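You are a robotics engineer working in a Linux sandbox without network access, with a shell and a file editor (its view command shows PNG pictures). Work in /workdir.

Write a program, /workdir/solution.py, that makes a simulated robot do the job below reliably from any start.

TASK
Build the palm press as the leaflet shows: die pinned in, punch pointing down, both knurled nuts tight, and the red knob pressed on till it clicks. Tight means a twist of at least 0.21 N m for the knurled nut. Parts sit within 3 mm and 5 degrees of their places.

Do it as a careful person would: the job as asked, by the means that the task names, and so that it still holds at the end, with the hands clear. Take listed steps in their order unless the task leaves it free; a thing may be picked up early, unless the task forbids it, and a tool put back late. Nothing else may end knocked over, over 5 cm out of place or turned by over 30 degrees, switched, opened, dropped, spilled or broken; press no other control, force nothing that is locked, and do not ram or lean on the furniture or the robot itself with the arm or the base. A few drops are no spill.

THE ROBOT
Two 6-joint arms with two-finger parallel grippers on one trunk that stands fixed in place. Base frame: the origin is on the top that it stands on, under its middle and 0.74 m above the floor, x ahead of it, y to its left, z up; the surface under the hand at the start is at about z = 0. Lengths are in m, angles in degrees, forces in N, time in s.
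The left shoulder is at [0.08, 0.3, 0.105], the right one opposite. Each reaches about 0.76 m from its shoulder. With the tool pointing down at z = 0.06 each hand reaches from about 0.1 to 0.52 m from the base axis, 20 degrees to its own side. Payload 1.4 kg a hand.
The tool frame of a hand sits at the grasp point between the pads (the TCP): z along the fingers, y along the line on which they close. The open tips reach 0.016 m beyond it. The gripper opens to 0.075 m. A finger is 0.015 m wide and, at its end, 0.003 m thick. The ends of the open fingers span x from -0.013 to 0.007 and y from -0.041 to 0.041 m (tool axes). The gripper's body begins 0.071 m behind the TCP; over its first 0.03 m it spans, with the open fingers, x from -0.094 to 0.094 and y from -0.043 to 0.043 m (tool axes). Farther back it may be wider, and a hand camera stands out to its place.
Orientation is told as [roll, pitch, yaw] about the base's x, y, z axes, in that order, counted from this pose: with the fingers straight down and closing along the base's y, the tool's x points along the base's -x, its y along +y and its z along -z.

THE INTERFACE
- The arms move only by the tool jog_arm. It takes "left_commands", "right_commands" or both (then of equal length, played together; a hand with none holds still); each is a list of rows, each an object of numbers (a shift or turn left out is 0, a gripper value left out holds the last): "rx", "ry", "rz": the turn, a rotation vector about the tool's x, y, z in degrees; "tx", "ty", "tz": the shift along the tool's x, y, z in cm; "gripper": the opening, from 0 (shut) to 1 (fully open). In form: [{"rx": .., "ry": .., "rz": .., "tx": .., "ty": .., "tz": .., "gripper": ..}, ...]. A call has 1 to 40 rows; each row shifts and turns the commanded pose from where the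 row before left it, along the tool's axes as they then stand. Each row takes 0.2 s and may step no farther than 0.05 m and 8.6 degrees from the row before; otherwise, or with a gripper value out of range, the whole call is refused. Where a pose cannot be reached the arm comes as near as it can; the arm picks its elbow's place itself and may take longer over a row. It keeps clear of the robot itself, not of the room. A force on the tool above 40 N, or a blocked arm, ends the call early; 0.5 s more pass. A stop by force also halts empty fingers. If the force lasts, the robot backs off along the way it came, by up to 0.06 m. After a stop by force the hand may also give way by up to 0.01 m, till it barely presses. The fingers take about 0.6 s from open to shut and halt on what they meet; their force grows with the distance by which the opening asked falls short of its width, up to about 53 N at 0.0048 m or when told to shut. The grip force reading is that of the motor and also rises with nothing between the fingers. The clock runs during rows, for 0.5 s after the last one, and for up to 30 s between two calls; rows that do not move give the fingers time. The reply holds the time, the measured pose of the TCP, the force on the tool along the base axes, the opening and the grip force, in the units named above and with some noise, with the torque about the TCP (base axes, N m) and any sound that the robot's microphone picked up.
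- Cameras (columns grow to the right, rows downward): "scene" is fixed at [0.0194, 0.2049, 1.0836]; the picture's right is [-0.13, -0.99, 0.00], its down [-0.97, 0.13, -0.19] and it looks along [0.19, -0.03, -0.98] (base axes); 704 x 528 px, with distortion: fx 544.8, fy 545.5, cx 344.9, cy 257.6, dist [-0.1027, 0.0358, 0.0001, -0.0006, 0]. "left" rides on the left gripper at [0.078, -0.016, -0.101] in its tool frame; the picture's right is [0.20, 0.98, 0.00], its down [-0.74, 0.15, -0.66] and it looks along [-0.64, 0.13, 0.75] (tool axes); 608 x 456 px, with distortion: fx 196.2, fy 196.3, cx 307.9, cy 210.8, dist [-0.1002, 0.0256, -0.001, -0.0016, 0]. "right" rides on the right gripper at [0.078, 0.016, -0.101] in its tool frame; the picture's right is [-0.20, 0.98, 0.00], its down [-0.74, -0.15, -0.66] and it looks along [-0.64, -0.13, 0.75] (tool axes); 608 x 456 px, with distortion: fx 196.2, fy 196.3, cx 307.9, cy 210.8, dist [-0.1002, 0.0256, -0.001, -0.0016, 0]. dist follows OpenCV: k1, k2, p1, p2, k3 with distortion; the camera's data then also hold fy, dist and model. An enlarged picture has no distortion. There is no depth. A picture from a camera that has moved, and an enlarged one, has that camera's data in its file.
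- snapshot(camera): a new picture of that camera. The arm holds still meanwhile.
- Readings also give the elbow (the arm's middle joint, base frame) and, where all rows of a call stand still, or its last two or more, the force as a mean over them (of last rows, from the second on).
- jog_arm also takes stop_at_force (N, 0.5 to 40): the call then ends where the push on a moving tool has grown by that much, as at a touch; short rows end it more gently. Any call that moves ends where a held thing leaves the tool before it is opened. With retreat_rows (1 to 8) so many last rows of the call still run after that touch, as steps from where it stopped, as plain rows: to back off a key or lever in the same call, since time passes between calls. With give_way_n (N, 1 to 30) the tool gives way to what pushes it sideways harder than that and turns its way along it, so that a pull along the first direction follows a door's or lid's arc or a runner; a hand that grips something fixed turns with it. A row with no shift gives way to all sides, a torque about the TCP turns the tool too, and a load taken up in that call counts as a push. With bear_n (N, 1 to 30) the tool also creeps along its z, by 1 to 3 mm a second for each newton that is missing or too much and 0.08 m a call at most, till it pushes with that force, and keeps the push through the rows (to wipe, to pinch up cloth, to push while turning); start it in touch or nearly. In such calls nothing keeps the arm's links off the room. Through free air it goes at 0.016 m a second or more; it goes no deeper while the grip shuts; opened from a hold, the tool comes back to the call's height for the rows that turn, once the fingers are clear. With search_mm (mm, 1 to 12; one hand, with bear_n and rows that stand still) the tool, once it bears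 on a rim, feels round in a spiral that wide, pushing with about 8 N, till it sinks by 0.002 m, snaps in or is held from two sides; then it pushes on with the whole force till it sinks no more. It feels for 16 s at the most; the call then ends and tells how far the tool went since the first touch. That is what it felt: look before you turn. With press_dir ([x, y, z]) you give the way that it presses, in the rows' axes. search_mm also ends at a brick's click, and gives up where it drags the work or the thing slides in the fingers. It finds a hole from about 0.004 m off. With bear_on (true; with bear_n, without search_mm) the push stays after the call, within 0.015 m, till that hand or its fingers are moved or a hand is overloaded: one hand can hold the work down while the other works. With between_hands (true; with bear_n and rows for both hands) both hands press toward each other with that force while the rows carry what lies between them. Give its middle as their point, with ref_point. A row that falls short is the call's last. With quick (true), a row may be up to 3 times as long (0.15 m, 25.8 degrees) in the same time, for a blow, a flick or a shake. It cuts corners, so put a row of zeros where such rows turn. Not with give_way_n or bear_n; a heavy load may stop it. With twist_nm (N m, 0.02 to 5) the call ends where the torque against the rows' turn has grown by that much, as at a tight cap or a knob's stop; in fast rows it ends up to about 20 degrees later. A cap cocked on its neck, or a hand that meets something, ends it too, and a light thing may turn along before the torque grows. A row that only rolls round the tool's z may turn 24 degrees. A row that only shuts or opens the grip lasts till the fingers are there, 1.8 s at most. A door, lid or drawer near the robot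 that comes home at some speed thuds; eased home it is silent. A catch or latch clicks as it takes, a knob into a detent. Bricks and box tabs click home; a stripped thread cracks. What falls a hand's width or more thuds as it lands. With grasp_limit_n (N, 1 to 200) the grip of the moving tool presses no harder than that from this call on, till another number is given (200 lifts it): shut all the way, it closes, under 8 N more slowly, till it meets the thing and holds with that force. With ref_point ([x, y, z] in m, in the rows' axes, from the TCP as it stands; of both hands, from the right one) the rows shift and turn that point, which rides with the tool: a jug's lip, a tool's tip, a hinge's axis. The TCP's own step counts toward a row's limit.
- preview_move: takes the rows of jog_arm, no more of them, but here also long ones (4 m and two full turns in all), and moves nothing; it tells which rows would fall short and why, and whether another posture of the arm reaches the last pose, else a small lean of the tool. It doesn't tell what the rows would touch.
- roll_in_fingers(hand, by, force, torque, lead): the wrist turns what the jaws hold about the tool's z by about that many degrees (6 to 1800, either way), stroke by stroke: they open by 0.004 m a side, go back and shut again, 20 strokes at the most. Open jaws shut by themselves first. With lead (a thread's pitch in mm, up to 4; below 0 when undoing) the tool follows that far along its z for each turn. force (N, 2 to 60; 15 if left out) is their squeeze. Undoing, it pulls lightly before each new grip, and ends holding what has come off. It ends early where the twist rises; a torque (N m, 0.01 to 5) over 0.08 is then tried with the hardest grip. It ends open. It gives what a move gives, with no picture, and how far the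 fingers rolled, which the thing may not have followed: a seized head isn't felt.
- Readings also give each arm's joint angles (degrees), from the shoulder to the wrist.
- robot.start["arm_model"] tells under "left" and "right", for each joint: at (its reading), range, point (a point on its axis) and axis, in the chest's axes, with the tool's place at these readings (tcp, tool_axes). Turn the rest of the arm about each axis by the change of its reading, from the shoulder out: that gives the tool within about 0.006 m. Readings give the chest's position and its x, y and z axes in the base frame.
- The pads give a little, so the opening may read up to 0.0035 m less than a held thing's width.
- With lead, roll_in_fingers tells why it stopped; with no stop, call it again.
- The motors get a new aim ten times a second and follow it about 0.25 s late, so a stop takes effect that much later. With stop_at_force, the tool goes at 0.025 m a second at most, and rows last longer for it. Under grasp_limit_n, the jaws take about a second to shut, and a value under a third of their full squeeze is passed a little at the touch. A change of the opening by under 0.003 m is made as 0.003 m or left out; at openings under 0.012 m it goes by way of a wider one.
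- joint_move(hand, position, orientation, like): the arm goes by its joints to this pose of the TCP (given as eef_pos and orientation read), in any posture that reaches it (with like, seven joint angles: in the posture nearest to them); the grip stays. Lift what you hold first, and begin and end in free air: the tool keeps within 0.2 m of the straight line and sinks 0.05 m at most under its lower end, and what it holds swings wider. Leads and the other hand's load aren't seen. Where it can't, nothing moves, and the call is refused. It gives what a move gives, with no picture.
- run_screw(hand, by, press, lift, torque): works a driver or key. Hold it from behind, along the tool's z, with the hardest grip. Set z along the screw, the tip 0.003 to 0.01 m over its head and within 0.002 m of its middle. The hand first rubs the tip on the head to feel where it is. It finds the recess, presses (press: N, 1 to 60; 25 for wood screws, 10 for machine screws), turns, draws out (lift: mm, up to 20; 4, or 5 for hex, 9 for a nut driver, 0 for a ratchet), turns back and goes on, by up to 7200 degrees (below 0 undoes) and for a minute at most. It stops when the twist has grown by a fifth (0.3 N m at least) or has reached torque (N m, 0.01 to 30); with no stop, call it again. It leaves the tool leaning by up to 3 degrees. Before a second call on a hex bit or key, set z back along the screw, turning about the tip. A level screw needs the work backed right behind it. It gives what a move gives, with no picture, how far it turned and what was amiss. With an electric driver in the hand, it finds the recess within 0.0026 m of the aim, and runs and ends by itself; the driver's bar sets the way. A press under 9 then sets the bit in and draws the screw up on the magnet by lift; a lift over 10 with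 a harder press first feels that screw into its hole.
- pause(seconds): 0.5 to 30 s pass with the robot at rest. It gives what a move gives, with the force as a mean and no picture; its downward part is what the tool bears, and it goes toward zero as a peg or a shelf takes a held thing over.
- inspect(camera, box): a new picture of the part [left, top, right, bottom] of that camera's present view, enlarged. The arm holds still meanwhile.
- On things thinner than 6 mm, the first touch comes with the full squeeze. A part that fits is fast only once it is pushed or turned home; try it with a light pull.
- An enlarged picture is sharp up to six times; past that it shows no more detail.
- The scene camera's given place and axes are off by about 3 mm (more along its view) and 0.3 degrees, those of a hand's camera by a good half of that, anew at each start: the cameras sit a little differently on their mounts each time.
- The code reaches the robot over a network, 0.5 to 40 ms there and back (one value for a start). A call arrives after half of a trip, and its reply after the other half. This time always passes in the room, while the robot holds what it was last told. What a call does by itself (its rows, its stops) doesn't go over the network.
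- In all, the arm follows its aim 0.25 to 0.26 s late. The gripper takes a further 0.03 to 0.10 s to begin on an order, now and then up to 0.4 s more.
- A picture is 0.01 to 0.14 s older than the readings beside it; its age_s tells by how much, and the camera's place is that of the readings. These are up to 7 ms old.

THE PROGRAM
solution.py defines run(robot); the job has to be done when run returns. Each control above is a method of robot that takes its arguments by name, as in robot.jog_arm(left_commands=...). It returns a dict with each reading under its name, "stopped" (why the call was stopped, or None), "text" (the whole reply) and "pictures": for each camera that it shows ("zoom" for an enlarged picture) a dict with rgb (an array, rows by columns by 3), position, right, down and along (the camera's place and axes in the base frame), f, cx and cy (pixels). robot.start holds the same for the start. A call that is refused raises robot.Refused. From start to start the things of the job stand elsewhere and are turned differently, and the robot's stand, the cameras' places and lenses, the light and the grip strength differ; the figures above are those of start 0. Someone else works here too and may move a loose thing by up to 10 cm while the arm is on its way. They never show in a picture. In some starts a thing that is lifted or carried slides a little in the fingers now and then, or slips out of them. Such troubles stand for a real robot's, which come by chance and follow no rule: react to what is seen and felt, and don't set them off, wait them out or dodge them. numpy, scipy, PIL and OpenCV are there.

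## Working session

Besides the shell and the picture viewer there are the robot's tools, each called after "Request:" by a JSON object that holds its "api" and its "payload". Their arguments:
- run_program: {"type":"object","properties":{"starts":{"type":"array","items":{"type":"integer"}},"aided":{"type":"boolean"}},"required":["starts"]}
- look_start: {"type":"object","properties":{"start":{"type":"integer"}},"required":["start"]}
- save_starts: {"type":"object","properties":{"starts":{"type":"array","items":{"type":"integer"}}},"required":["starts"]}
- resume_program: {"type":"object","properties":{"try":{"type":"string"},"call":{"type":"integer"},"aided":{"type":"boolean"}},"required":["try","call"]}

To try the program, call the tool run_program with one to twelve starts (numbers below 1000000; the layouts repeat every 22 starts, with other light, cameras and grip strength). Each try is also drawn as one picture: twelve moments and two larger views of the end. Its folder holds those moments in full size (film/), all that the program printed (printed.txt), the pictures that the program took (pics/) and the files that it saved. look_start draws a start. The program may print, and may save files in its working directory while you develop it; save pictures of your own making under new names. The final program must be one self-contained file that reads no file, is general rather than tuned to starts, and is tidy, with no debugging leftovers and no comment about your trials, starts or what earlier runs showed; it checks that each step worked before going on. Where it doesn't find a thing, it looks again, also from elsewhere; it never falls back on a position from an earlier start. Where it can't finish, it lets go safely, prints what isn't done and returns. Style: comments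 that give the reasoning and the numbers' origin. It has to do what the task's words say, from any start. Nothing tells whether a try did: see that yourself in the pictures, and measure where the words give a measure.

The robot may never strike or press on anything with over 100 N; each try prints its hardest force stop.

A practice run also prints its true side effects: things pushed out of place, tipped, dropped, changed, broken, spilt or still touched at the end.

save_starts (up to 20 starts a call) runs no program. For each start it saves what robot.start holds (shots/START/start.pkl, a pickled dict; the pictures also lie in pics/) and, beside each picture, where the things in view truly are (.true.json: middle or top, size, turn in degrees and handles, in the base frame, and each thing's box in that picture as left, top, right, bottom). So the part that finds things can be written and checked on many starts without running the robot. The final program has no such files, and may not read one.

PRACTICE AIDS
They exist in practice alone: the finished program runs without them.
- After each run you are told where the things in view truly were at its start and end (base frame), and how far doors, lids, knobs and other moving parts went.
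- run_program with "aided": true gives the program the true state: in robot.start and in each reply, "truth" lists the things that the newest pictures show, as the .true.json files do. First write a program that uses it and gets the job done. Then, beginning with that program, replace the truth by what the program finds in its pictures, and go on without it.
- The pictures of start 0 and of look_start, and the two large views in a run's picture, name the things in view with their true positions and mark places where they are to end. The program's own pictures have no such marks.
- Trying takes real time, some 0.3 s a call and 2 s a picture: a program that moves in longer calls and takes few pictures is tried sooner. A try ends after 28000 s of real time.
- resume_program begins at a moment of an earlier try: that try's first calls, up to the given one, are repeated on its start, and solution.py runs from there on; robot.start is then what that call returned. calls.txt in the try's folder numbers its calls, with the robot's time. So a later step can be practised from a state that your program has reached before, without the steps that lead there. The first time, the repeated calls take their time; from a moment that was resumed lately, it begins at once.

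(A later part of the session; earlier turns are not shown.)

Request:
{"api": "run_program", "payload": {"starts": [44,45,46,47], "aided": true}}

```text
start 44: the program ran to its end; ended at 1711 s after 1096 calls; force stops 0; side effects: none; picture: runs/029_start44/film.png
truly, at the start (base frame, m): brass die middle [0.212, 0.49, 0.01], turned 134.0 degrees; red die pin middle [0.373, -0.069, 0.018], turned -87.0 degrees; ram plate middle [0.198, 0.298, 0.019], turned 155.0 degrees; green crosshead middle [0.432, 0.061, 0.006], turned -96.0 degrees; push rod middle [0.246, -0.13, 0.049], turned -77.0 degrees; brass collar middle [0.164, 0.068, 0.01], turned 163.0 degrees; yellow press spring middle [0.494, 0.399, 0.02], turned -162.0 degrees; white spacer middle [0.402, -0.275, 0.014], turned -38.0 degrees; brass collar middle [0.374, 0.182, 0.01], turned -120.0 degrees; yellow press spring middle [0.261, 0.212, 0.02], turned -46.0 degrees; white spacer middle [0.377, 0.061, 0.014], turned 76.0 degrees; red palm knob middle [0.383, -0.146, 0.015], turned 59.0 degrees; knurled nut middle [0.141, 0.139, 0.009], turned 172.0 degrees; knurled nut middle [0.149, -0.073, 0.009], turned 158.0 degrees; wooden rest middle [0.405, 0.29, 0.012], turned -90.0 degrees; press base middle [0.285, 0.08, 0.074], turned -90.0 degrees
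truly, at the end (base frame, m): brass die middle [0.28, 0.08, 0.034], turned -90.0 degrees; red die pin middle [0.258, 0.08, 0.031], turned -58.0 degrees; ram plate middle [0.296, 0.081, 0.087], turned 90.0 degrees; green crosshead middle [0.297, 0.08, 0.134], turned 90.0 degrees; push rod middle [0.297, 0.08, 0.14], turned -62.0 degrees; brass collar middle [0.297, 0.139, 0.034], turned -168.0 degrees; yellow press spring middle [0.297, 0.137, 0.064], turned -165.0 degrees; white spacer middle [0.297, 0.022, 0.112], turned 7.0 degrees; brass collar middle [0.297, 0.022, 0.034], turned -150.0 degrees; yellow press spring middle [0.297, 0.022, 0.064], turned -153.0 degrees; white spacer middle [0.297, 0.138, 0.112], turned 151.0 degrees; red palm knob middle [0.297, 0.08, 0.186], turned 74.0 degrees; knurled nut middle [0.297, 0.138, 0.149], turned 164.0 degrees; knurled nut middle [0.297, 0.022, 0.149], turned 167.0 degrees; wooden rest middle [0.405, 0.29, 0.012], turned -90.0 degrees; press base middle [0.285, 0.08, 0.074], turned -90.0 degrees
Trouble with the collar: the collar is not where it was seen.
Trouble with the spring: the spring is held up 97 mm over its place.
Trouble with the spring: the spring is held up 97 mm over its place.
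Trouble with the crosshead: the crosshead is held up 16 mm over its place.
Trouble with the crosshead: the crosshead is held up 26 mm over its place.
Trouble with the knurled nut: the right arm stopped: out of reach.
The nut is tight: it bore 0.50 N m after 6.3 turns.
The nut is tight: it bore 0.62 N m after 6.2 turns.
The press is built.
cpu 93 real 1329

start 45: the program ran to its end; ended at 250 s after 161 calls; force stops 0; side effects: none; picture: runs/029_start45/film.png
truly, at the start (base frame, m): brass die middle [0.254, 0.39, 0.01], turned 166.0 degrees; red die pin middle [0.322, 0.125, 0.018], turned 93.0 degrees; ram plate middle [0.423, -0.001, 0.019], turned 70.0 degrees; green crosshead middle [0.431, -0.305, 0.006], turned -79.0 degrees; push rod middle [0.187, -0.215, 0.049], turned -122.0 degrees; brass collar middle [0.231, 0.152, 0.01], turned -81.0 degrees; yellow press spring middle [0.453, 0.305, 0.02], turned 35.0 degrees; white spacer middle [0.431, -0.113, 0.014], turned 137.0 degrees; brass collar middle [0.105, 0.191, 0.01], turned 94.0 degrees; yellow press spring middle [0.27, 0.114, 0.02], turned -10.0 degrees; white spacer middle [0.372, -0.109, 0.014], turned -5.0 degrees; red palm knob middle [0.244, -0.332, 0.015], turned 70.0 degrees; knurled nut middle [0.383, -0.196, 0.009], turned -177.0 degrees; knurled nut middle [0.303, -0.441, 0.009], turned 168.0 degrees; wooden rest middle [0.405, 0.19, 0.012], turned -90.0 degrees; pin block middle [0.201, -0.192, 0.011], turned -122.0 degrees
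truly, at the end (base frame, m): brass die middle [0.258, 0.292, 0.01], turned 9.0 degrees; red die pin middle [0.322, 0.125, 0.018], turned 93.0 degrees; ram plate middle [0.423, -0.001, 0.019], turned 70.0 degrees; green crosshead middle [0.431, -0.305, 0.006], turned -79.0 degrees; push rod middle [0.187, -0.215, 0.049], turned -122.0 degrees; brass collar middle [0.231, 0.152, 0.01], turned -81.0 degrees; yellow press spring middle [0.453, 0.305, 0.02], turned 35.0 degrees; white spacer middle [0.431, -0.113, 0.014], turned 137.0 degrees; brass collar middle [0.105, 0.191, 0.01], turned 94.0 degrees; yellow press spring middle [0.27, 0.114, 0.02], turned -10.0 degrees; white spacer middle [0.372, -0.109, 0.014], turned -5.0 degrees; red palm knob middle [0.244, -0.332, 0.015], turned 70.0 degrees; knurled nut middle [0.383, -0.196, 0.009], turned -177.0 degrees; knurled nut middle [0.303, -0.441, 0.009], turned 168.0 degrees; pin block middle [0.201, -0.192, 0.011], turned -122.0 degrees; wooden rest middle [0.405, 0.19, 0.012], turned -90.0 degrees
Trouble with the die: the left arm stopped: stopped in row 14 (left hand): the held thing left the tool; the commanded pose is now the measured one.
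Trouble with the die: no grip brings the die to its place.
Trouble with the die: no grip brings the die to its place.
Trouble with the die: no grip brings the die to its place.
Trouble with the die: no grip brings the die to its place.
Trouble with the die: no grip brings the die to its place.
Trouble with the die: no grip brings the die to its place.
Trouble with the die: no grip brings the die to its place.
Stopped: the die could not be built in. Not built in: die, die pin, collar, collar, spring, spring, ram plate, spacer, spacer, crosshead, knurled nut, knurled nut, push rod, knob.
cpu 82 real 211

start 46: the program ran to its end; ended at 1462 s after 954 calls; force stops 0; side effects: none; picture: runs/029_start46/film.png
truly, at the start (base frame, m): brass die middle [0.149, 0.084, 0.01], turned 170.0 degrees; red die pin middle [0.152, -0.068, 0.018], turned -15.0 degrees; ram plate middle [0.167, 0.428, 0.019], turned -147.0 degrees; green crosshead middle [0.402, 0.054, 0.006], turned 104.0 degrees; push rod middle [0.216, -0.143, 0.049], turned -87.0 degrees; brass collar middle [0.358, 0.212, 0.01], turned 140.0 degrees; yellow press spring middle [0.255, 0.342, 0.02], turned -165.0 degrees; white spacer middle [0.331, -0.065, 0.014], turned 56.0 degrees; brass collar middle [0.463, 0.101, 0.01], turned -10.0 degrees; yellow press spring middle [0.46, 0.194, 0.02], turned 32.0 degrees; white spacer middle [0.275, -0.17, 0.014], turned -146.0 degrees; red palm knob middle [0.229, -0.262, 0.015], turned 92.0 degrees; knurled nut middle [0.283, 0.259, 0.009], turned 8.0 degrees; knurled nut middle [0.306, -0.352, 0.009], turned 0.0 degrees; wooden rest middle [0.405, 0.29, 0.012], turned -90.0 degrees; press base middle [0.285, 0.08, 0.074],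 turned -90.0 degrees
truly, at the end (base frame, m): ram plate middle [0.297, 0.079, 0.087], turned 90.0 degrees; green crosshead middle [0.297, 0.08, 0.134], turned 90.0 degrees; push rod middle [0.297, 0.079, 0.14], turned -59.0 degrees; brass collar middle [0.297, 0.022, 0.034], turned 79.0 degrees; yellow press spring middle [0.298, 0.022, 0.064], turned 102.0 degrees; white spacer middle [0.298, 0.137, 0.112], turned 71.0 degrees; brass collar middle [0.298, 0.138, 0.034], turned -40.0 degrees; yellow press spring middle [0.297, 0.137, 0.064], turned -7.0 degrees; white spacer middle [0.297, 0.021, 0.112], turned -147.0 degrees; red palm knob middle [0.297, 0.079, 0.186], turned 166.0 degrees; knurled nut middle [0.298, 0.138, 0.149], turned -23.0 degrees; knurled nut middle [0.297, 0.022, 0.149], turned 73.0 degrees; wooden rest middle [0.405, 0.29, 0.012], turned -90.0 degrees; pin block middle [0.214, -0.117, 0.011], turned -88.0 degrees; press base middle [0.285, 0.08, 0.074], turned -90.0 degrees; blue cord spool middle [0.635, 0.54, 0.045], turned -90.0 degrees
Trouble with the spring: the press is not where it was seen.
The nut is tight: it bore 0.54 N m after 5.9 turns.
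The nut is tight: it bore 0.56 N m after 6.0 turns.
The press is built.
cpu 98 real 1113

start 47: the program ran to its end; ended at 1575 s after 984 calls; force stops 0; side effects: none; picture: runs/029_start47/film.png
truly, at the start (base frame, m): brass die middle [0.109, 0.039, 0.01], turned -157.0 degrees; red die pin middle [0.227, -0.224, 0.018], turned 158.0 degrees; ram plate middle [0.547, 0.281, 0.019], turned 122.0 degrees; green crosshead middle [0.45, -0.231, 0.006], turned -81.0 degrees; push rod middle [0.287, -0.219, 0.049], turned -120.0 degrees; brass collar middle [0.252, 0.115, 0.01], turned -76.0 degrees; yellow press spring middle [0.237, 0.369, 0.02], turned -137.0 degrees; white spacer middle [0.159, -0.098, 0.014], turned 144.0 degrees; brass collar middle [0.176, 0.008, 0.01], turned -8.0 degrees; yellow press spring middle [0.322, 0.163, 0.02], turned 74.0 degrees; white spacer middle [0.337, -0.423, 0.014], turned 161.0 degrees; red palm knob middle [0.193, -0.297, 0.015], turned 175.0 degrees; knurled nut middle [0.476, 0.023, 0.009], turned -154.0 degrees; knurled nut middle [0.472, -0.033, 0.009], turned -35.0 degrees; wooden rest middle [0.405, 0.19, 0.012], turned -90.0 degrees; pin block middle [0.301, -0.196, 0.011], turned -120.0 degrees
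truly, at the end (base frame, m): brass die middle [0.281, -0.02, 0.034], turned -90.0 degrees; red die pin middle [0.259, -0.02, 0.031], turned 128.0 degrees; ram plate middle [0.297, -0.02, 0.087], turned 90.0 degrees; green crosshead middle [0.296, -0.02, 0.134], turned -90.0 degrees; push rod middle [0.296, -0.02, 0.14], turned -89.0 degrees; brass collar middle [0.297, -0.078, 0.034], turned -75.0 degrees; yellow press spring middle [0.297, -0.078, 0.064], turned 88.0 degrees; white spacer middle [0.298, 0.038, 0.112], turned 173.0 degrees; brass collar middle [0.297, 0.038, 0.034], turned 24.0 degrees; yellow press spring middle [0.297, 0.038, 0.064], turned 60.0 degrees; white spacer middle [0.297, -0.078, 0.112], turned -138.0 degrees; red palm knob middle [0.296, -0.02, 0.186], turned -110.0 degrees; knurled nut middle [0.297, -0.078, 0.149], turned -164.0 degrees; knurled nut middle [0.297, 0.038, 0.149], turned -17.0 degrees; pin block middle [0.299, -0.197, 0.011], turned -120.0 degrees; wooden rest middle [0.405, 0.19, 0.012], turned -90.0 degrees
Trouble with the spring: the spring does not sit in the fingers as it was taken.
Trouble with the spacer: the press is not where it was seen.
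The nut is tight: it bore 0.50 N m after 6.3 turns.
The nut is tight: it bore 0.55 N m after 6.4 turns.
The press is built.
cpu 109 real 1238
```

View /workdir/runs/029_start44/film.png

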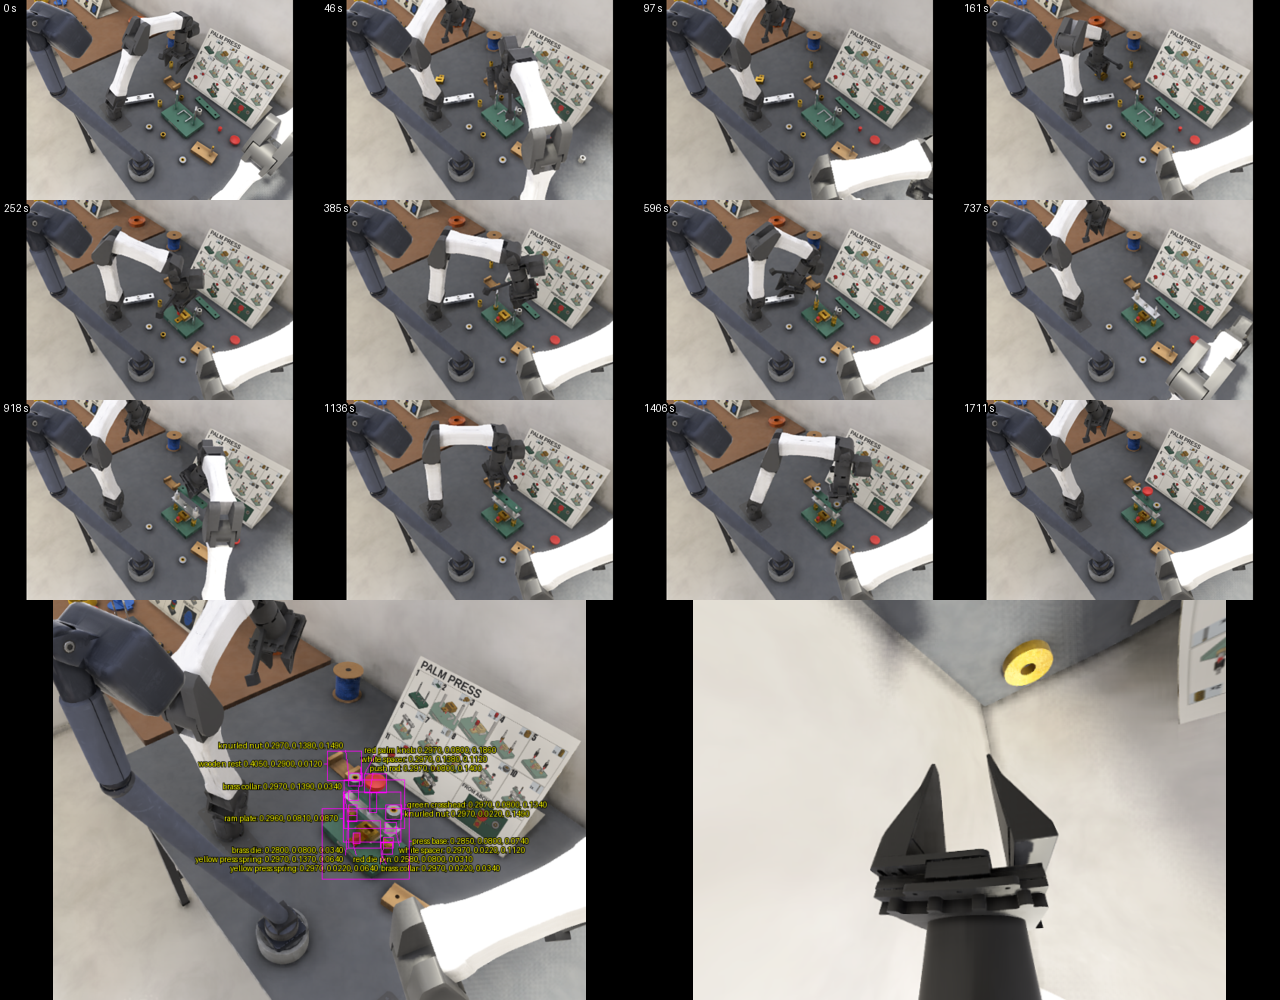

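```bash
cd /workdir/runs; grep -vE " guess#| base#| lookout" 029_start45/log.txt | cut -c1-210 | tail -32; grep -E "guess#.*die" 029_start45/log.txt | cut -c1-170 | tail -12
```

```text
22 leaflet  merit=0.63 at=[400.    90.   133.11] yaw=-27.00
41 leaflet  merit=0.78 at=[584.    50.   133.11] yaw=0.00
41 leaflet#18 leaflet at=[579.83  49.12 133.13]
90 state  x=(0,)
90 =====plan die merit=127.07 relay=0.00 at=[255.63 396.     9.97] how=('left', -10, 77, -180) release=0.00
92 lying#74 die merit=0.89 ag=0.79 moved=[ 0.49 -0.77  1.89  0.09  0.57  0.43] at=[256.1  395.24  11.85]
94 lying#75 die merit=0.90 ag=0.86 moved=[ 0.13 -0.17  0.31 -0.16 -0.17 -0.3 ] at=[256.29 395.08  12.13]
101 shut  gap=43.7mm force=59.70 aim=[-0.26  0.47 -0.03 -0.06 -0.02  0.21] pulled=[ 0.52  0.11  0.02  0.08 -0.1  -0.28]
102 held#76 die ag=0.85 moved=[ 0.2   0.24 -0.1   0.24 -0.39 -0.28] grip=[-14.22   0.    12.15]
103 seating  merit=166.32 release=0.00
104 TROUBLE  why=the left arm stopped: stopped in row 14 (left hand): the held thing left the tool; the commanded pose is now the measured one
114 =====plan die merit=0.00 relay=0.00 at=[259.85 295.99   9.66] how=None release=0.00
114 TROUBLE  why=no grip brings the die to its place
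120 =====plan die merit=0.00 relay=0.00 at=[258.69 299.02   9.56] how=None release=0.00
120 TROUBLE  why=no grip brings the die to its place
126 =====plan die merit=0.00 relay=0.00 at=[263.03 297.75   9.63] how=None release=0.00
126 TROUBLE  why=no grip brings the die to its place
135 =====plan die merit=0.00 relay=0.00 at=[259.42 297.7    8.92] how=None release=0.00
135 TROUBLE  why=no grip brings the die to its place
145 =====plan die merit=0.00 relay=0.00 at=[259.75 297.98   8.92] how=None release=0.00
145 TROUBLE  why=no grip brings the die to its place
155 =====plan die merit=0.00 relay=0.00 at=[259.72 297.27   9.27] how=None release=0.00
155 TROUBLE  why=no grip brings the die to its place
160 =====plan die merit=0.00 relay=0.00 at=[258.29 298.53   9.6 ] how=None release=0.00
160 TROUBLE  why=no grip brings the die to its place
142 guess#126 die n=120 best=[(1.81, 'die'), (1.8, 'die')] at=[263.5  296.34   9.85]
143 guess#128 spring n=174 best=[(0.75, 'spring'), (0.74, 'spring'), (0.65, 'die')] at=[396.2  197.4    9.85]
144 guess#129 die n=34 best=[(0.67, 'die'), (0.62, 'die')] at=[196.64 615.15   9.85]
144 guess#130 die n=180 best=[(0.08, 'die'), (0.08, 'die'), (0.02, 'spring')] at=[196.64 615.15   9.85]
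152 guess#140 die n=60 best=[(1.17, 'die'), (0.79, 'die'), (0.59, 'wooden rest')] at=[263.9  295.61   9.85]
152 guess#141 die n=120 best=[(1.81, 'die'), (1.78, 'die')] at=[263.9  295.61   9.85]
153 guess#143 spring n=150 best=[(1.1, 'spring'), (1.09, 'spring'), (0.56, 'die')] at=[399.84 194.1    9.85]
154 guess#144 die n=34 best=[(0.44, 'die'), (0.38, 'die'), (0.32, 'wooden rest')] at=[156.53 614.7    9.85]
154 guess#145 die n=180 best=[(0.43, 'die'), (0.36, 'die')] at=[156.53 614.7    9.85]
159 guess#147 die n=61 best=[(1.31, 'die'), (1.3, 'die'), (0.72, 'wooden rest')] at=[260.65 298.43   9.85]
159 guess#148 die n=120 best=[(1.84, 'die'), (1.09, 'die')] at=[260.65 298.43   9.85]
160 guess#150 die n=166 best=[(0.74, 'die'), (0.7, 'die')] at=[405.01 199.07   9.85]
```

```bash
cd /workdir/runs; f(){ grep -vE " guess#| base#| lookout" $1/log.txt | grep -B$2 -A$3 "TROUBLE.*$4" | cut -c1-170; }; f 029_start44 22 0 "spring is held" | head -24; f 029_start44 16 0 "crosshead is held" | head -40;  f 029_start44 5 0 "out of reach"
```

```text
295 lower  aim=82.5mm off=[-0.01  0.21 -2.31  0.    0.02  0.2 ] force=[3.5, -3.7, 0.4] push=-0.8mm
296 lower  aim=65.2mm off=[-0.26 -0.35  2.27 -0.02 -0.1  -0.26] force=[-0.6, 0.0, 1.6] push=8.8mm
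297 lower  aim=52.5mm off=[ 0.12  0.05 -0.62 -0.22 -0.18 -0.  ] force=[-0.5, 0.4, 1.3] push=8.2mm
298 lower  aim=41.4mm off=[-0.13 -0.26 -0.24  0.22  0.23  0.01] force=[0.2, 0.3, 1.5] push=7.9mm
298 down  by=41.2mm
305 after#141 collar ag=0.77 off=[ 0.15  0.02 -0.74 -0.03  0.1  -0.  ] shown=0.73
305 state  x=(4,)
305 =====plan spring merit=893.84 relay=0.00 at=[480.51 397.1   20.02] how=('left', 20, 15, -30) release=17.4mm
307 lying#142 spring merit=0.92 ag=0.57 moved=[ 1.07 -2.1   2.14  0.13 -0.49 -0.02] at=[481.4  394.96  22.16]
309 lying#144 spring merit=0.89 ag=0.49 moved=[ 1.26 -1.65 -0.55  0.33 -0.43  0.1 ] at=[482.51 393.2   21.6 ]
313 shut  gap=19.0mm force=53.50 aim=[ 0.25 -0.08  0.95  0.37  0.03  0.04] pulled=[-0.01 -0.29 -0.1  -0.   -0.   -0.1 ]
314 held#145 spring ag=0.57 moved=[ 1.45  0.41 -0.32 -1.28  0.17 -0.02] grip=[-0.66  0.82  6.24]
314 slid#146 spring ag=0.57 moved=[ 1.45  0.41 -0.32 -1.28  0.17 -0.02] grip=[-0.66  0.82  6.24]
315 seating  merit=879.47 release=29.0mm
317 held#147 spring ag=0.45 moved=[-0.12 -0.04  0.15 -0.38  0.73  0.  ] grip=[-0.78  0.97  6.13]
317 slid#148 spring ag=0.51 moved=[ 5.69 -3.01 -4.29 -2.84 -5.2  -0.13] grip=[-3.22  0.94 11.88]
322 lower  aim=108.0mm off=[-0.15  1.08 -1.11  0.47  0.63 -0.13] force=[2.3, -2.2, 2.4] push=-0.7mm
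323 held#152 spring ag=0.47 moved=[ 0.15  0.05 -0.34  0.3   0.17 -0.  ] grip=[-3.35  0.99 12.26]
328 start  off=[-0.03  0.41 -0.19  0.06 -0.12 -0.01]
329 lower  aim=102.3mm off=[ 0.52 -0.54  0.18  0.02 -0.21 -0.01] force=[2.7, -2.0, 2.0] push=-0.5mm
330 lower  aim=98.5mm off=[-0.3  -0.31  0.31 -0.43  0.19  0.04] force=[2.0, -2.2, 2.2] push=-0.1mm
331 lower  aim=87.0mm off=[-0.2  -1.04  9.54 -1.27 -1.17 -0.09] force=[1.7, -1.7, 8.0] push=9.6mm
331 TROUBLE  why=the spring is held up 97 mm over its place
333 seating  merit=879.65 release=29.0mm
622 after#246 spacer ag=0.78 off=[-0.08  0.1  -0.02  0.12 -0.19  0.  ] shown=0.82
622 state  x=(9,)
622 =====plan crosshead merit=698.50 relay=0.00 at=[417.68  58.96   5.97] how=('right', 30, 84, 90) release=0.00
624 lying#247 crosshead merit=0.90 ag=0.89 moved=[ 1.49 -3.41  0.85 -0.53 -0.43 -0.26] at=[419.12  55.61   6.83]
626 lying#248 crosshead merit=0.79 ag=0.86 moved=[-0.13 -0.49 -0.16  0.06 -0.51 -0.02] at=[418.94  55.12   6.66]
637 shut  gap=29.6mm force=52.20 aim=[-0.23  0.75 -1.03  0.02 -0.19  0.11] pulled=[-0.5   0.12 -0.03 -0.09  0.1   0.04]
638 held#249 crosshead ag=0.77 moved=[-1.    2.16  0.07 -0.07 -2.1   0.37] grip=[-0.65  0.61 15.08]
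638 slid#250 crosshead ag=0.77 moved=[-1.    2.16  0.07 -0.07 -2.1   0.37] grip=[-0.65  0.61 15.08]
639 seating  merit=765.16 release=0.00
641 held#251 crosshead ag=0.82 moved=[ 0.01  1.12 -0.76  0.4   2.8  -0.06] grip=[-1.27  0.27 16.24]
645 held#254 crosshead ag=0.85 moved=[-0.03 -0.03 -0.05  0.1   0.08 -0.04] grip=[-1.21  0.29 16.26]
656 start  off=[11.72 -6.73  0.03 -2.29 -3.45 -1.89]
657 lower  aim=18.2mm off=[13.19 -5.63  3.53 -1.1  -3.46 -1.67] force=[10.9, 3.0, 0.8] push=1.4mm
658 lower  aim=17.8mm off=[11.53 -5.4   3.32 -0.71 -2.47 -1.74] force=[9.2, -2.6, -2.0] push=7.1mm
661 felt  off=[17.13 -4.54 12.36  6.17 -6.32 -1.96] text=None
662 lower  aim=0.00 off=[15.96  2.38 15.89  1.96 -3.72 -1.28] force=[0.9, -4.6, -1.4] push=23.7mm
662 TROUBLE  why=the crosshead is held up 16 mm over its place
664 seating  merit=765.14 release=0.00
666 held#257 crosshead ag=0.27 moved=[ 1.57  1.23  1.09  2.89 -1.7  -0.82] grip=[-2.53 -1.09 15.67]
666 slid#258 crosshead ag=0.30 moved=[ 0.34 -1.17 -2.19  6.24 -0.75 -1.57] grip=[ 1.42  0.03 17.38]
670 lower  aim=24.0mm off=[-12.77  -4.41   2.65  -0.32   2.16   0.81] force=[2.5, 5.0, 0.7] push=-1.8mm
671 lower  aim=24.0mm off=[-12.12  -3.72   2.65  -0.31   2.07   0.67] force=[-7.1, -3.6, -5.2] push=1.9mm
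672 lower  aim=24.0mm off=[-11.71  -2.97   2.5   -0.41   2.07   0.66] force=[-9.3, -7.0, -6.1] push=3.7mm
673 lower  aim=24.0mm off=[-10.88  -1.87   2.    -0.33   1.97   1.03] force=[-9.6, -6.3, -3.9] push=7.8mm
673 TROUBLE  why=the crosshead is held up 26 mm over its place
743 down  by=0.8mm
750 after#279 crosshead ag=0.87 off=[ 0.79  0.04 -0.6   0.12 -0.    0.04] shown=0.93
750 state  x=(10,)
750 =====plan knurled nut merit=528.73 relay=0.00 at=[134.97 -74.68   8.78] how=('right', 40, 60, 105) release=0.00
752 lying#280 knurled nut merit=0.62 ag=0.70 moved=[ 0.23  1.03 -0.57 -0.15 -0.07 -0.  ] at=[135.19 -73.63   8.21]
753 TROUBLE  why=the right arm stopped: out of reach
```

```bash
cd /workdir/runs; f(){ grep -vE " guess#| lookout" $1/log.txt | grep -B$2 -A$3 "TROUBLE.*$4" | cut -c1-170; }; f 029_start46 6 4 "press is not"; f 029_start47 6 3 "spring does not";  f 029_start47 6 4 "press is not"; grep -h " after#" 029_start4[467]/log.txt | cut -c1-120
```

```text
400 base#203 press base ag=0.69 moved=[ 0.77  0.27 -0.34  0.18  0.    0.23]
402 lower  aim=108.0mm off=[-0.61  1.99 -3.88  0.86  0.5  -0.32] force=[3.1, -3.2, 2.0] push=-3.9mm
403 held#204 spring ag=0.44 moved=[ 0.2  -0.13 -0.72  0.68  2.38  0.03] grip=[0.09 1.04 2.5 ]
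406 base#205 press base ag=0.36 moved=[-0.7  -0.41  0.92 -0.16  0.2  -0.12]
406 base#206 press base ag=0.36 moved=[-0.7  -0.41  0.92 -0.16  0.2  -0.12]
406 base#207 press base ag=0.36 moved=[-0.7  -0.41  0.92 -0.16  0.2  -0.12]
406 TROUBLE  why=the press is not where it was seen
408 seating  merit=820.73 release=23.2mm
410 held#208 spring ag=0.48 moved=[-0.64  0.23  0.7  -1.03  0.35  0.01] grip=[0.58 1.11 1.58]
413 base#209 press base ag=0.70 moved=[ 0.87 -0.09 -0.78  0.1   0.13  0.01]
413 base#210 press base ag=0.70 moved=[ 0.87 -0.09 -0.78  0.1   0.13  0.01]
366 lower  aim=-3.7mm off=[ 0.38 -0.9   2.8  -0.09 -0.06  0.12] force=[2.5, -2.1, 6.9] push=7.8mm
369 =====plan spring merit=653.68 relay=0.00 at=[140.36  39.13  20.79] how=('left', 40, -135, -60) release=17.4mm
371 lying#215 spring merit=0.87 ag=0.61 moved=[ 0.95 -0.1  -0.46 -3.34 -2.53  0.42] at=[140.42  40.21  20.33]
373 lying#217 spring merit=0.85 ag=0.38 moved=[ 0.74  0.51 -0.62  0.02 -0.05  0.01] at=[141.14  40.71  19.72]
377 shut  gap=19.3mm force=57.80 aim=[-0.06 -0.23 -0.34 -0.13 -0.14  0.06] pulled=[ 0.72 -0.3  -1.77  0.1   0.11 -0.03]
378 held#218 spring ag=0.29 moved=[ 0.83 -0.17  0.36  1.68 -0.77 -0.09] grip=[-1.32  0.11  2.66]
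378 TROUBLE  why=the spring does not sit in the fingers as it was taken
380 seating  merit=778.25 release=11.6mm
382 held#219 spring ag=0.27 moved=[ 2.34 -1.92 -0.85  1.44  2.56  0.01] grip=[-3.68  0.76  5.55]
382 slid#220 spring ag=0.50 moved=[ 2.84 -2.36 -1.63  4.63  3.39  0.18] grip=[-4.73  0.69  7.18]
538 base#269 press base ag=0.63 moved=[ 0.95 -0.91 -0.26 -0.03  0.07 -0.05]
540 lower  aim=54.0mm off=[-0.29 -0.86 -2.21 -0.28  0.29  0.03] force=[0.9, 0.8, -0.3] push=-2.8mm
541 held#270 spacer ag=0.67 moved=[ 0.38 -0.05 -0.02  0.06  0.02 -0.  ] grip=[-0.08  0.23  5.77]
544 base#271 press base ag=0.38 moved=[ 0.03  0.63 -0.43  0.3   0.13  0.09]
544 base#272 press base ag=0.38 moved=[ 0.03  0.63 -0.43  0.3   0.13  0.09]
544 base#273 press base ag=0.38 moved=[ 0.03  0.63 -0.43  0.3   0.13  0.09]
544 TROUBLE  why=the press is not where it was seen
546 seating  merit=911.41 release=5.6mm
548 held#274 spacer ag=0.63 moved=[-0.87 -0.66  0.11  0.09  0.16 -0.  ] grip=[0.65 0.34 4.99]
551 base#275 press base ag=0.68 moved=[ 0.14  0.06 -0.06 -0.02  0.12  0.31]
551 base#276 press base ag=0.68 moved=[ 0.14  0.06 -0.06 -0.02  0.12  0.31]
155 after#89 die ag=0.86 off=[-0.87 -0.02 -0.92 -0.16  0.15 -0.3 ] shown=1.00
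209 after#103 die pin ag=0.75 off=[-0.2   0.65  0.53  0.44 -0.42  0.  ] shown=0.71
256 after#120 collar ag=0.75 off=[ 0.12  0.34 -1.01 -0.14 -0.13 -0.  ] shown=0.73
305 after#141 collar ag=0.77 off=[ 0.15  0.02 -0.74 -0.03  0.1  -0.  ] shown=0.73
413 after#179 spring ag=0.67 off=[-1.1  -0.13 -0.5   0.07  0.61  0.  ] shown=0.76
461 after#195 spring ag=0.64 off=[-0.11  0.3  -1.03 -0.27 -0.29  0.  ] shown=0.80
531 after#215 ram plate ag=0.90 off=[-0.63  0.26 -0.96 -0.1  -0.34  0.  ] shown=0.90
574 after#231 spacer ag=0.77 off=[ 0.23  0.08  0.01 -0.09 -0.34  0.  ] shown=0.82
622 after#246 spacer ag=0.78 off=[-0.08  0.1  -0.02  0.12 -0.19  0.  ] shown=0.82
750 after#279 crosshead ag=0.87 off=[ 0.79  0.04 -0.6   0.12 -0.    0.04] shown=0.93
893 after#294 knurled nut ag=0.58 off=[ 0.32 -0.08 -0.67  0.04  0.09  0.  ] shown=0.94
1023 after#305 knurled nut ag=0.60 off=[ 0.56 -0.11 -0.37  0.05  0.21 -0.  ] shown=0.95
1060 after#317 push rod ag=0.84 off=[-0.25  0.23  0.6   0.04  0.1   0.  ] shown=0.55
1095 after#326 knob ag=0.89 off=[-0.05  0.2  -0.25 -0.1  -0.27  0.  ] shown=0.97
169 after#126 die ag=0.86 off=[-0.33  0.32 -0.8  -0.07  0.13  0.3 ] shown=1.00
227 after#139 die pin ag=0.71 off=[ 0.1  -0.16 -0.06  0.24  0.03  0.  ] shown=0.71
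269 after#156 collar ag=0.79 off=[ 0.32  0.35 -0.59  0.01 -0.01 -0.  ] shown=0.76
320 after#172 collar ag=0.77 off=[-0.12 -0.26 -1.04 -0.03  0.03 -0.  ] shown=0.71
385 after#194 spring ag=0.61 off=[-0.73 -0.02 -0.59  0.37 -0.09  0.  ] shown=0.72
439 after#219 spring ag=0.69 off=[-0.95  0.33 -0.1  -0.03  0.14  0.  ] shown=0.72
508 after#240 ram plate ag=0.87 off=[-0.51  0.   -0.95 -0.06 -0.31  0.04] shown=0.90
547 after#255 spacer ag=0.75 off=[-0.12 -0.21 -0.36 -0.11 -0.11 -0.  ] shown=0.81
595 after#270 spacer ag=0.82 off=[-0.23 -0.34 -0.64  0.06  0.4   0.  ] shown=0.80
638 after#283 crosshead ag=0.85 off=[-0.33 -0.24 -0.87  0.37  0.46 -0.12] shown=0.88
751 after#297 knurled nut ag=0.55 off=[ 0.35  0.01 -0.76 -0.14 -0.03 -0.  ] shown=0.95
860 after#308 knurled nut ag=0.66 off=[-0.03  0.22 -0.18  0.04  0.14 -0.  ] shown=0.95
912 after#320 push rod ag=0.80 off=[-0.44  0.26 -0.03  0.09 -0.41 -0.  ] shown=0.55
953 after#329 knob ag=0.88 off=[ 0.81  0.11 -0.85  0.08 -0.13 -0.  ] shown=0.99
166 after#145 die ag=0.80 off=[-0.01  0.71 -0.81  0.14  0.4   0.21] shown=1.00
218 after#162 die pin ag=0.63 off=[ 0.09 -0.06 -0.31  0.25 -0.34  0.  ] shown=0.71
259 after#178 collar ag=0.77 off=[ 0.04  0.07 -0.73  0.02  0.12  0.  ] shown=0.71
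306 after#193 collar ag=0.81 off=[ 0.44  0.1  -0.24  0.29  0.24  0.  ] shown=0.73
346 after#209 spring ag=0.44 off=[-0.44  0.25  0.88  0.91  0.51 -0.  ] shown=0.76
418 after#230 spring ag=0.66 off=[-0.06 -0.05 -0.39 -0.92 -0.77  0.  ] shown=0.77
474 after#247 ram plate ag=0.85 off=[-0.14 -0.41 -0.98  0.09  0.08  0.22] shown=0.86
520 after#262 spacer ag=0.86 off=[ 0.25  0.32 -0.11 -0.07 -0.03 -0.  ] shown=0.77
623 after#294 spacer ag=0.83 off=[-0.14 -0.2   0.04  0.15 -0.23  0.  ] shown=0.82
660 after#306 crosshead ag=0.85 off=[-0.57  0.32 -0.38 -0.15 -0.04 -0.01] shown=0.91
776 after#317 knurled nut ag=0.66 off=[ 0.08  0.53 -0.36 -0.16  0.39  0.  ] shown=0.95
891 after#328 knurled nut ag=0.63 off=[ 0.09  0.02 -0.22 -0.15 -0.05  0.  ] shown=0.94
940 after#340 push rod ag=0.83 off=[-0.45  0.73  0.05  0.24 -0.52 -0.  ] shown=0.55
983 after#349 knob ag=0.90 off=[ 0.24  0.13  0.03  0.14 -0.1   0.  ] shown=0.98
```

```bash
cd /workdir/dev; ls; ls src; wc -l src/*.py; cat build.py; cat sub.py
```

```text
__pycache__
aid.py
base.py
build.py
cal1.pkl
cal1.py
cal2.pkl
cal2.py
cal3.py
cal4.py
cal5.py
cal6.py
cal7.py
cal8.py
cmp.py
dims.py
dims2.py
fd.py
fd2.py
grip.py
kin.py
kin0.py
lay.py
lay2.py
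lib.py
meas.py
mont.py
o_id.py
o_nut.py
o_plan.py
plot.py
room.py
src
stiff.py
stiff2.py
stops.py
sub.py
t_cal.py
t_common.py
t_seq.py
t_settle.py
t_views.py
t_x.py
vis.py
vv.py
x0.pkl
10_geometry.py
20_shapes.py
25_things.py
30_pictures.py
35_colours.py
40_arm.py
45_hand.py
50_table.py
55_finding.py
60_survey.py
70_handling.py
80_fastening.py
90_job.py
   114 src/10_geometry.py
   145 src/20_shapes.py
   123 src/25_things.py
   140 src/30_pictures.py
   103 src/35_colours.py
   147 src/40_arm.py
   242 src/45_hand.py
   136 src/50_table.py
   234 src/55_finding.py
    96 src/60_survey.py
   436 src/70_handling.py
   116 src/80_fastening.py
   156 src/90_job.py
  2188 total
import glob,sys
src=''.join(open(f).read() for f in sorted(glob.glob('/workdir/dev/src/*.py')))
aid=open('/workdir/dev/aid.py').read()
open('/workdir/dev/lib.py','w').write(src+'\n\n'+aid)
if len(sys.argv)>1:
    extra='' if sys.argv[1]=='final' else '\n\n'+aid+'\n\n'+open(sys.argv[1]).read()
    open('/workdir/solution.py','w').write(src.rstrip('\n')+'\n'+extra)
def sub(p,a,b):
    p='/workdir/dev/'+p if p.endswith('.py') else __import__('glob').glob('/workdir/dev/src/%s*.py'%p)[0]
    s=open(p).read();assert s.count(a)==1,(p,s.count(a),a);open(p,'w').write(s.replace(a,b))
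def between(p,a,b,new):
    "replace from the start of a up to (not including) b; b=None: to the end"
    p='/workdir/dev/'+p if p.endswith('.py') else __import__('glob').glob('/workdir/dev/src/%s*.py'%p)[0]
    s=open(p).read();assert s.count(a)==1,(p,s.count(a),a);i=s.index(a);j=len(s) if b is None else s.index(b,i+1);open(p,'w').write(s[:i]+new+s[j:])
```

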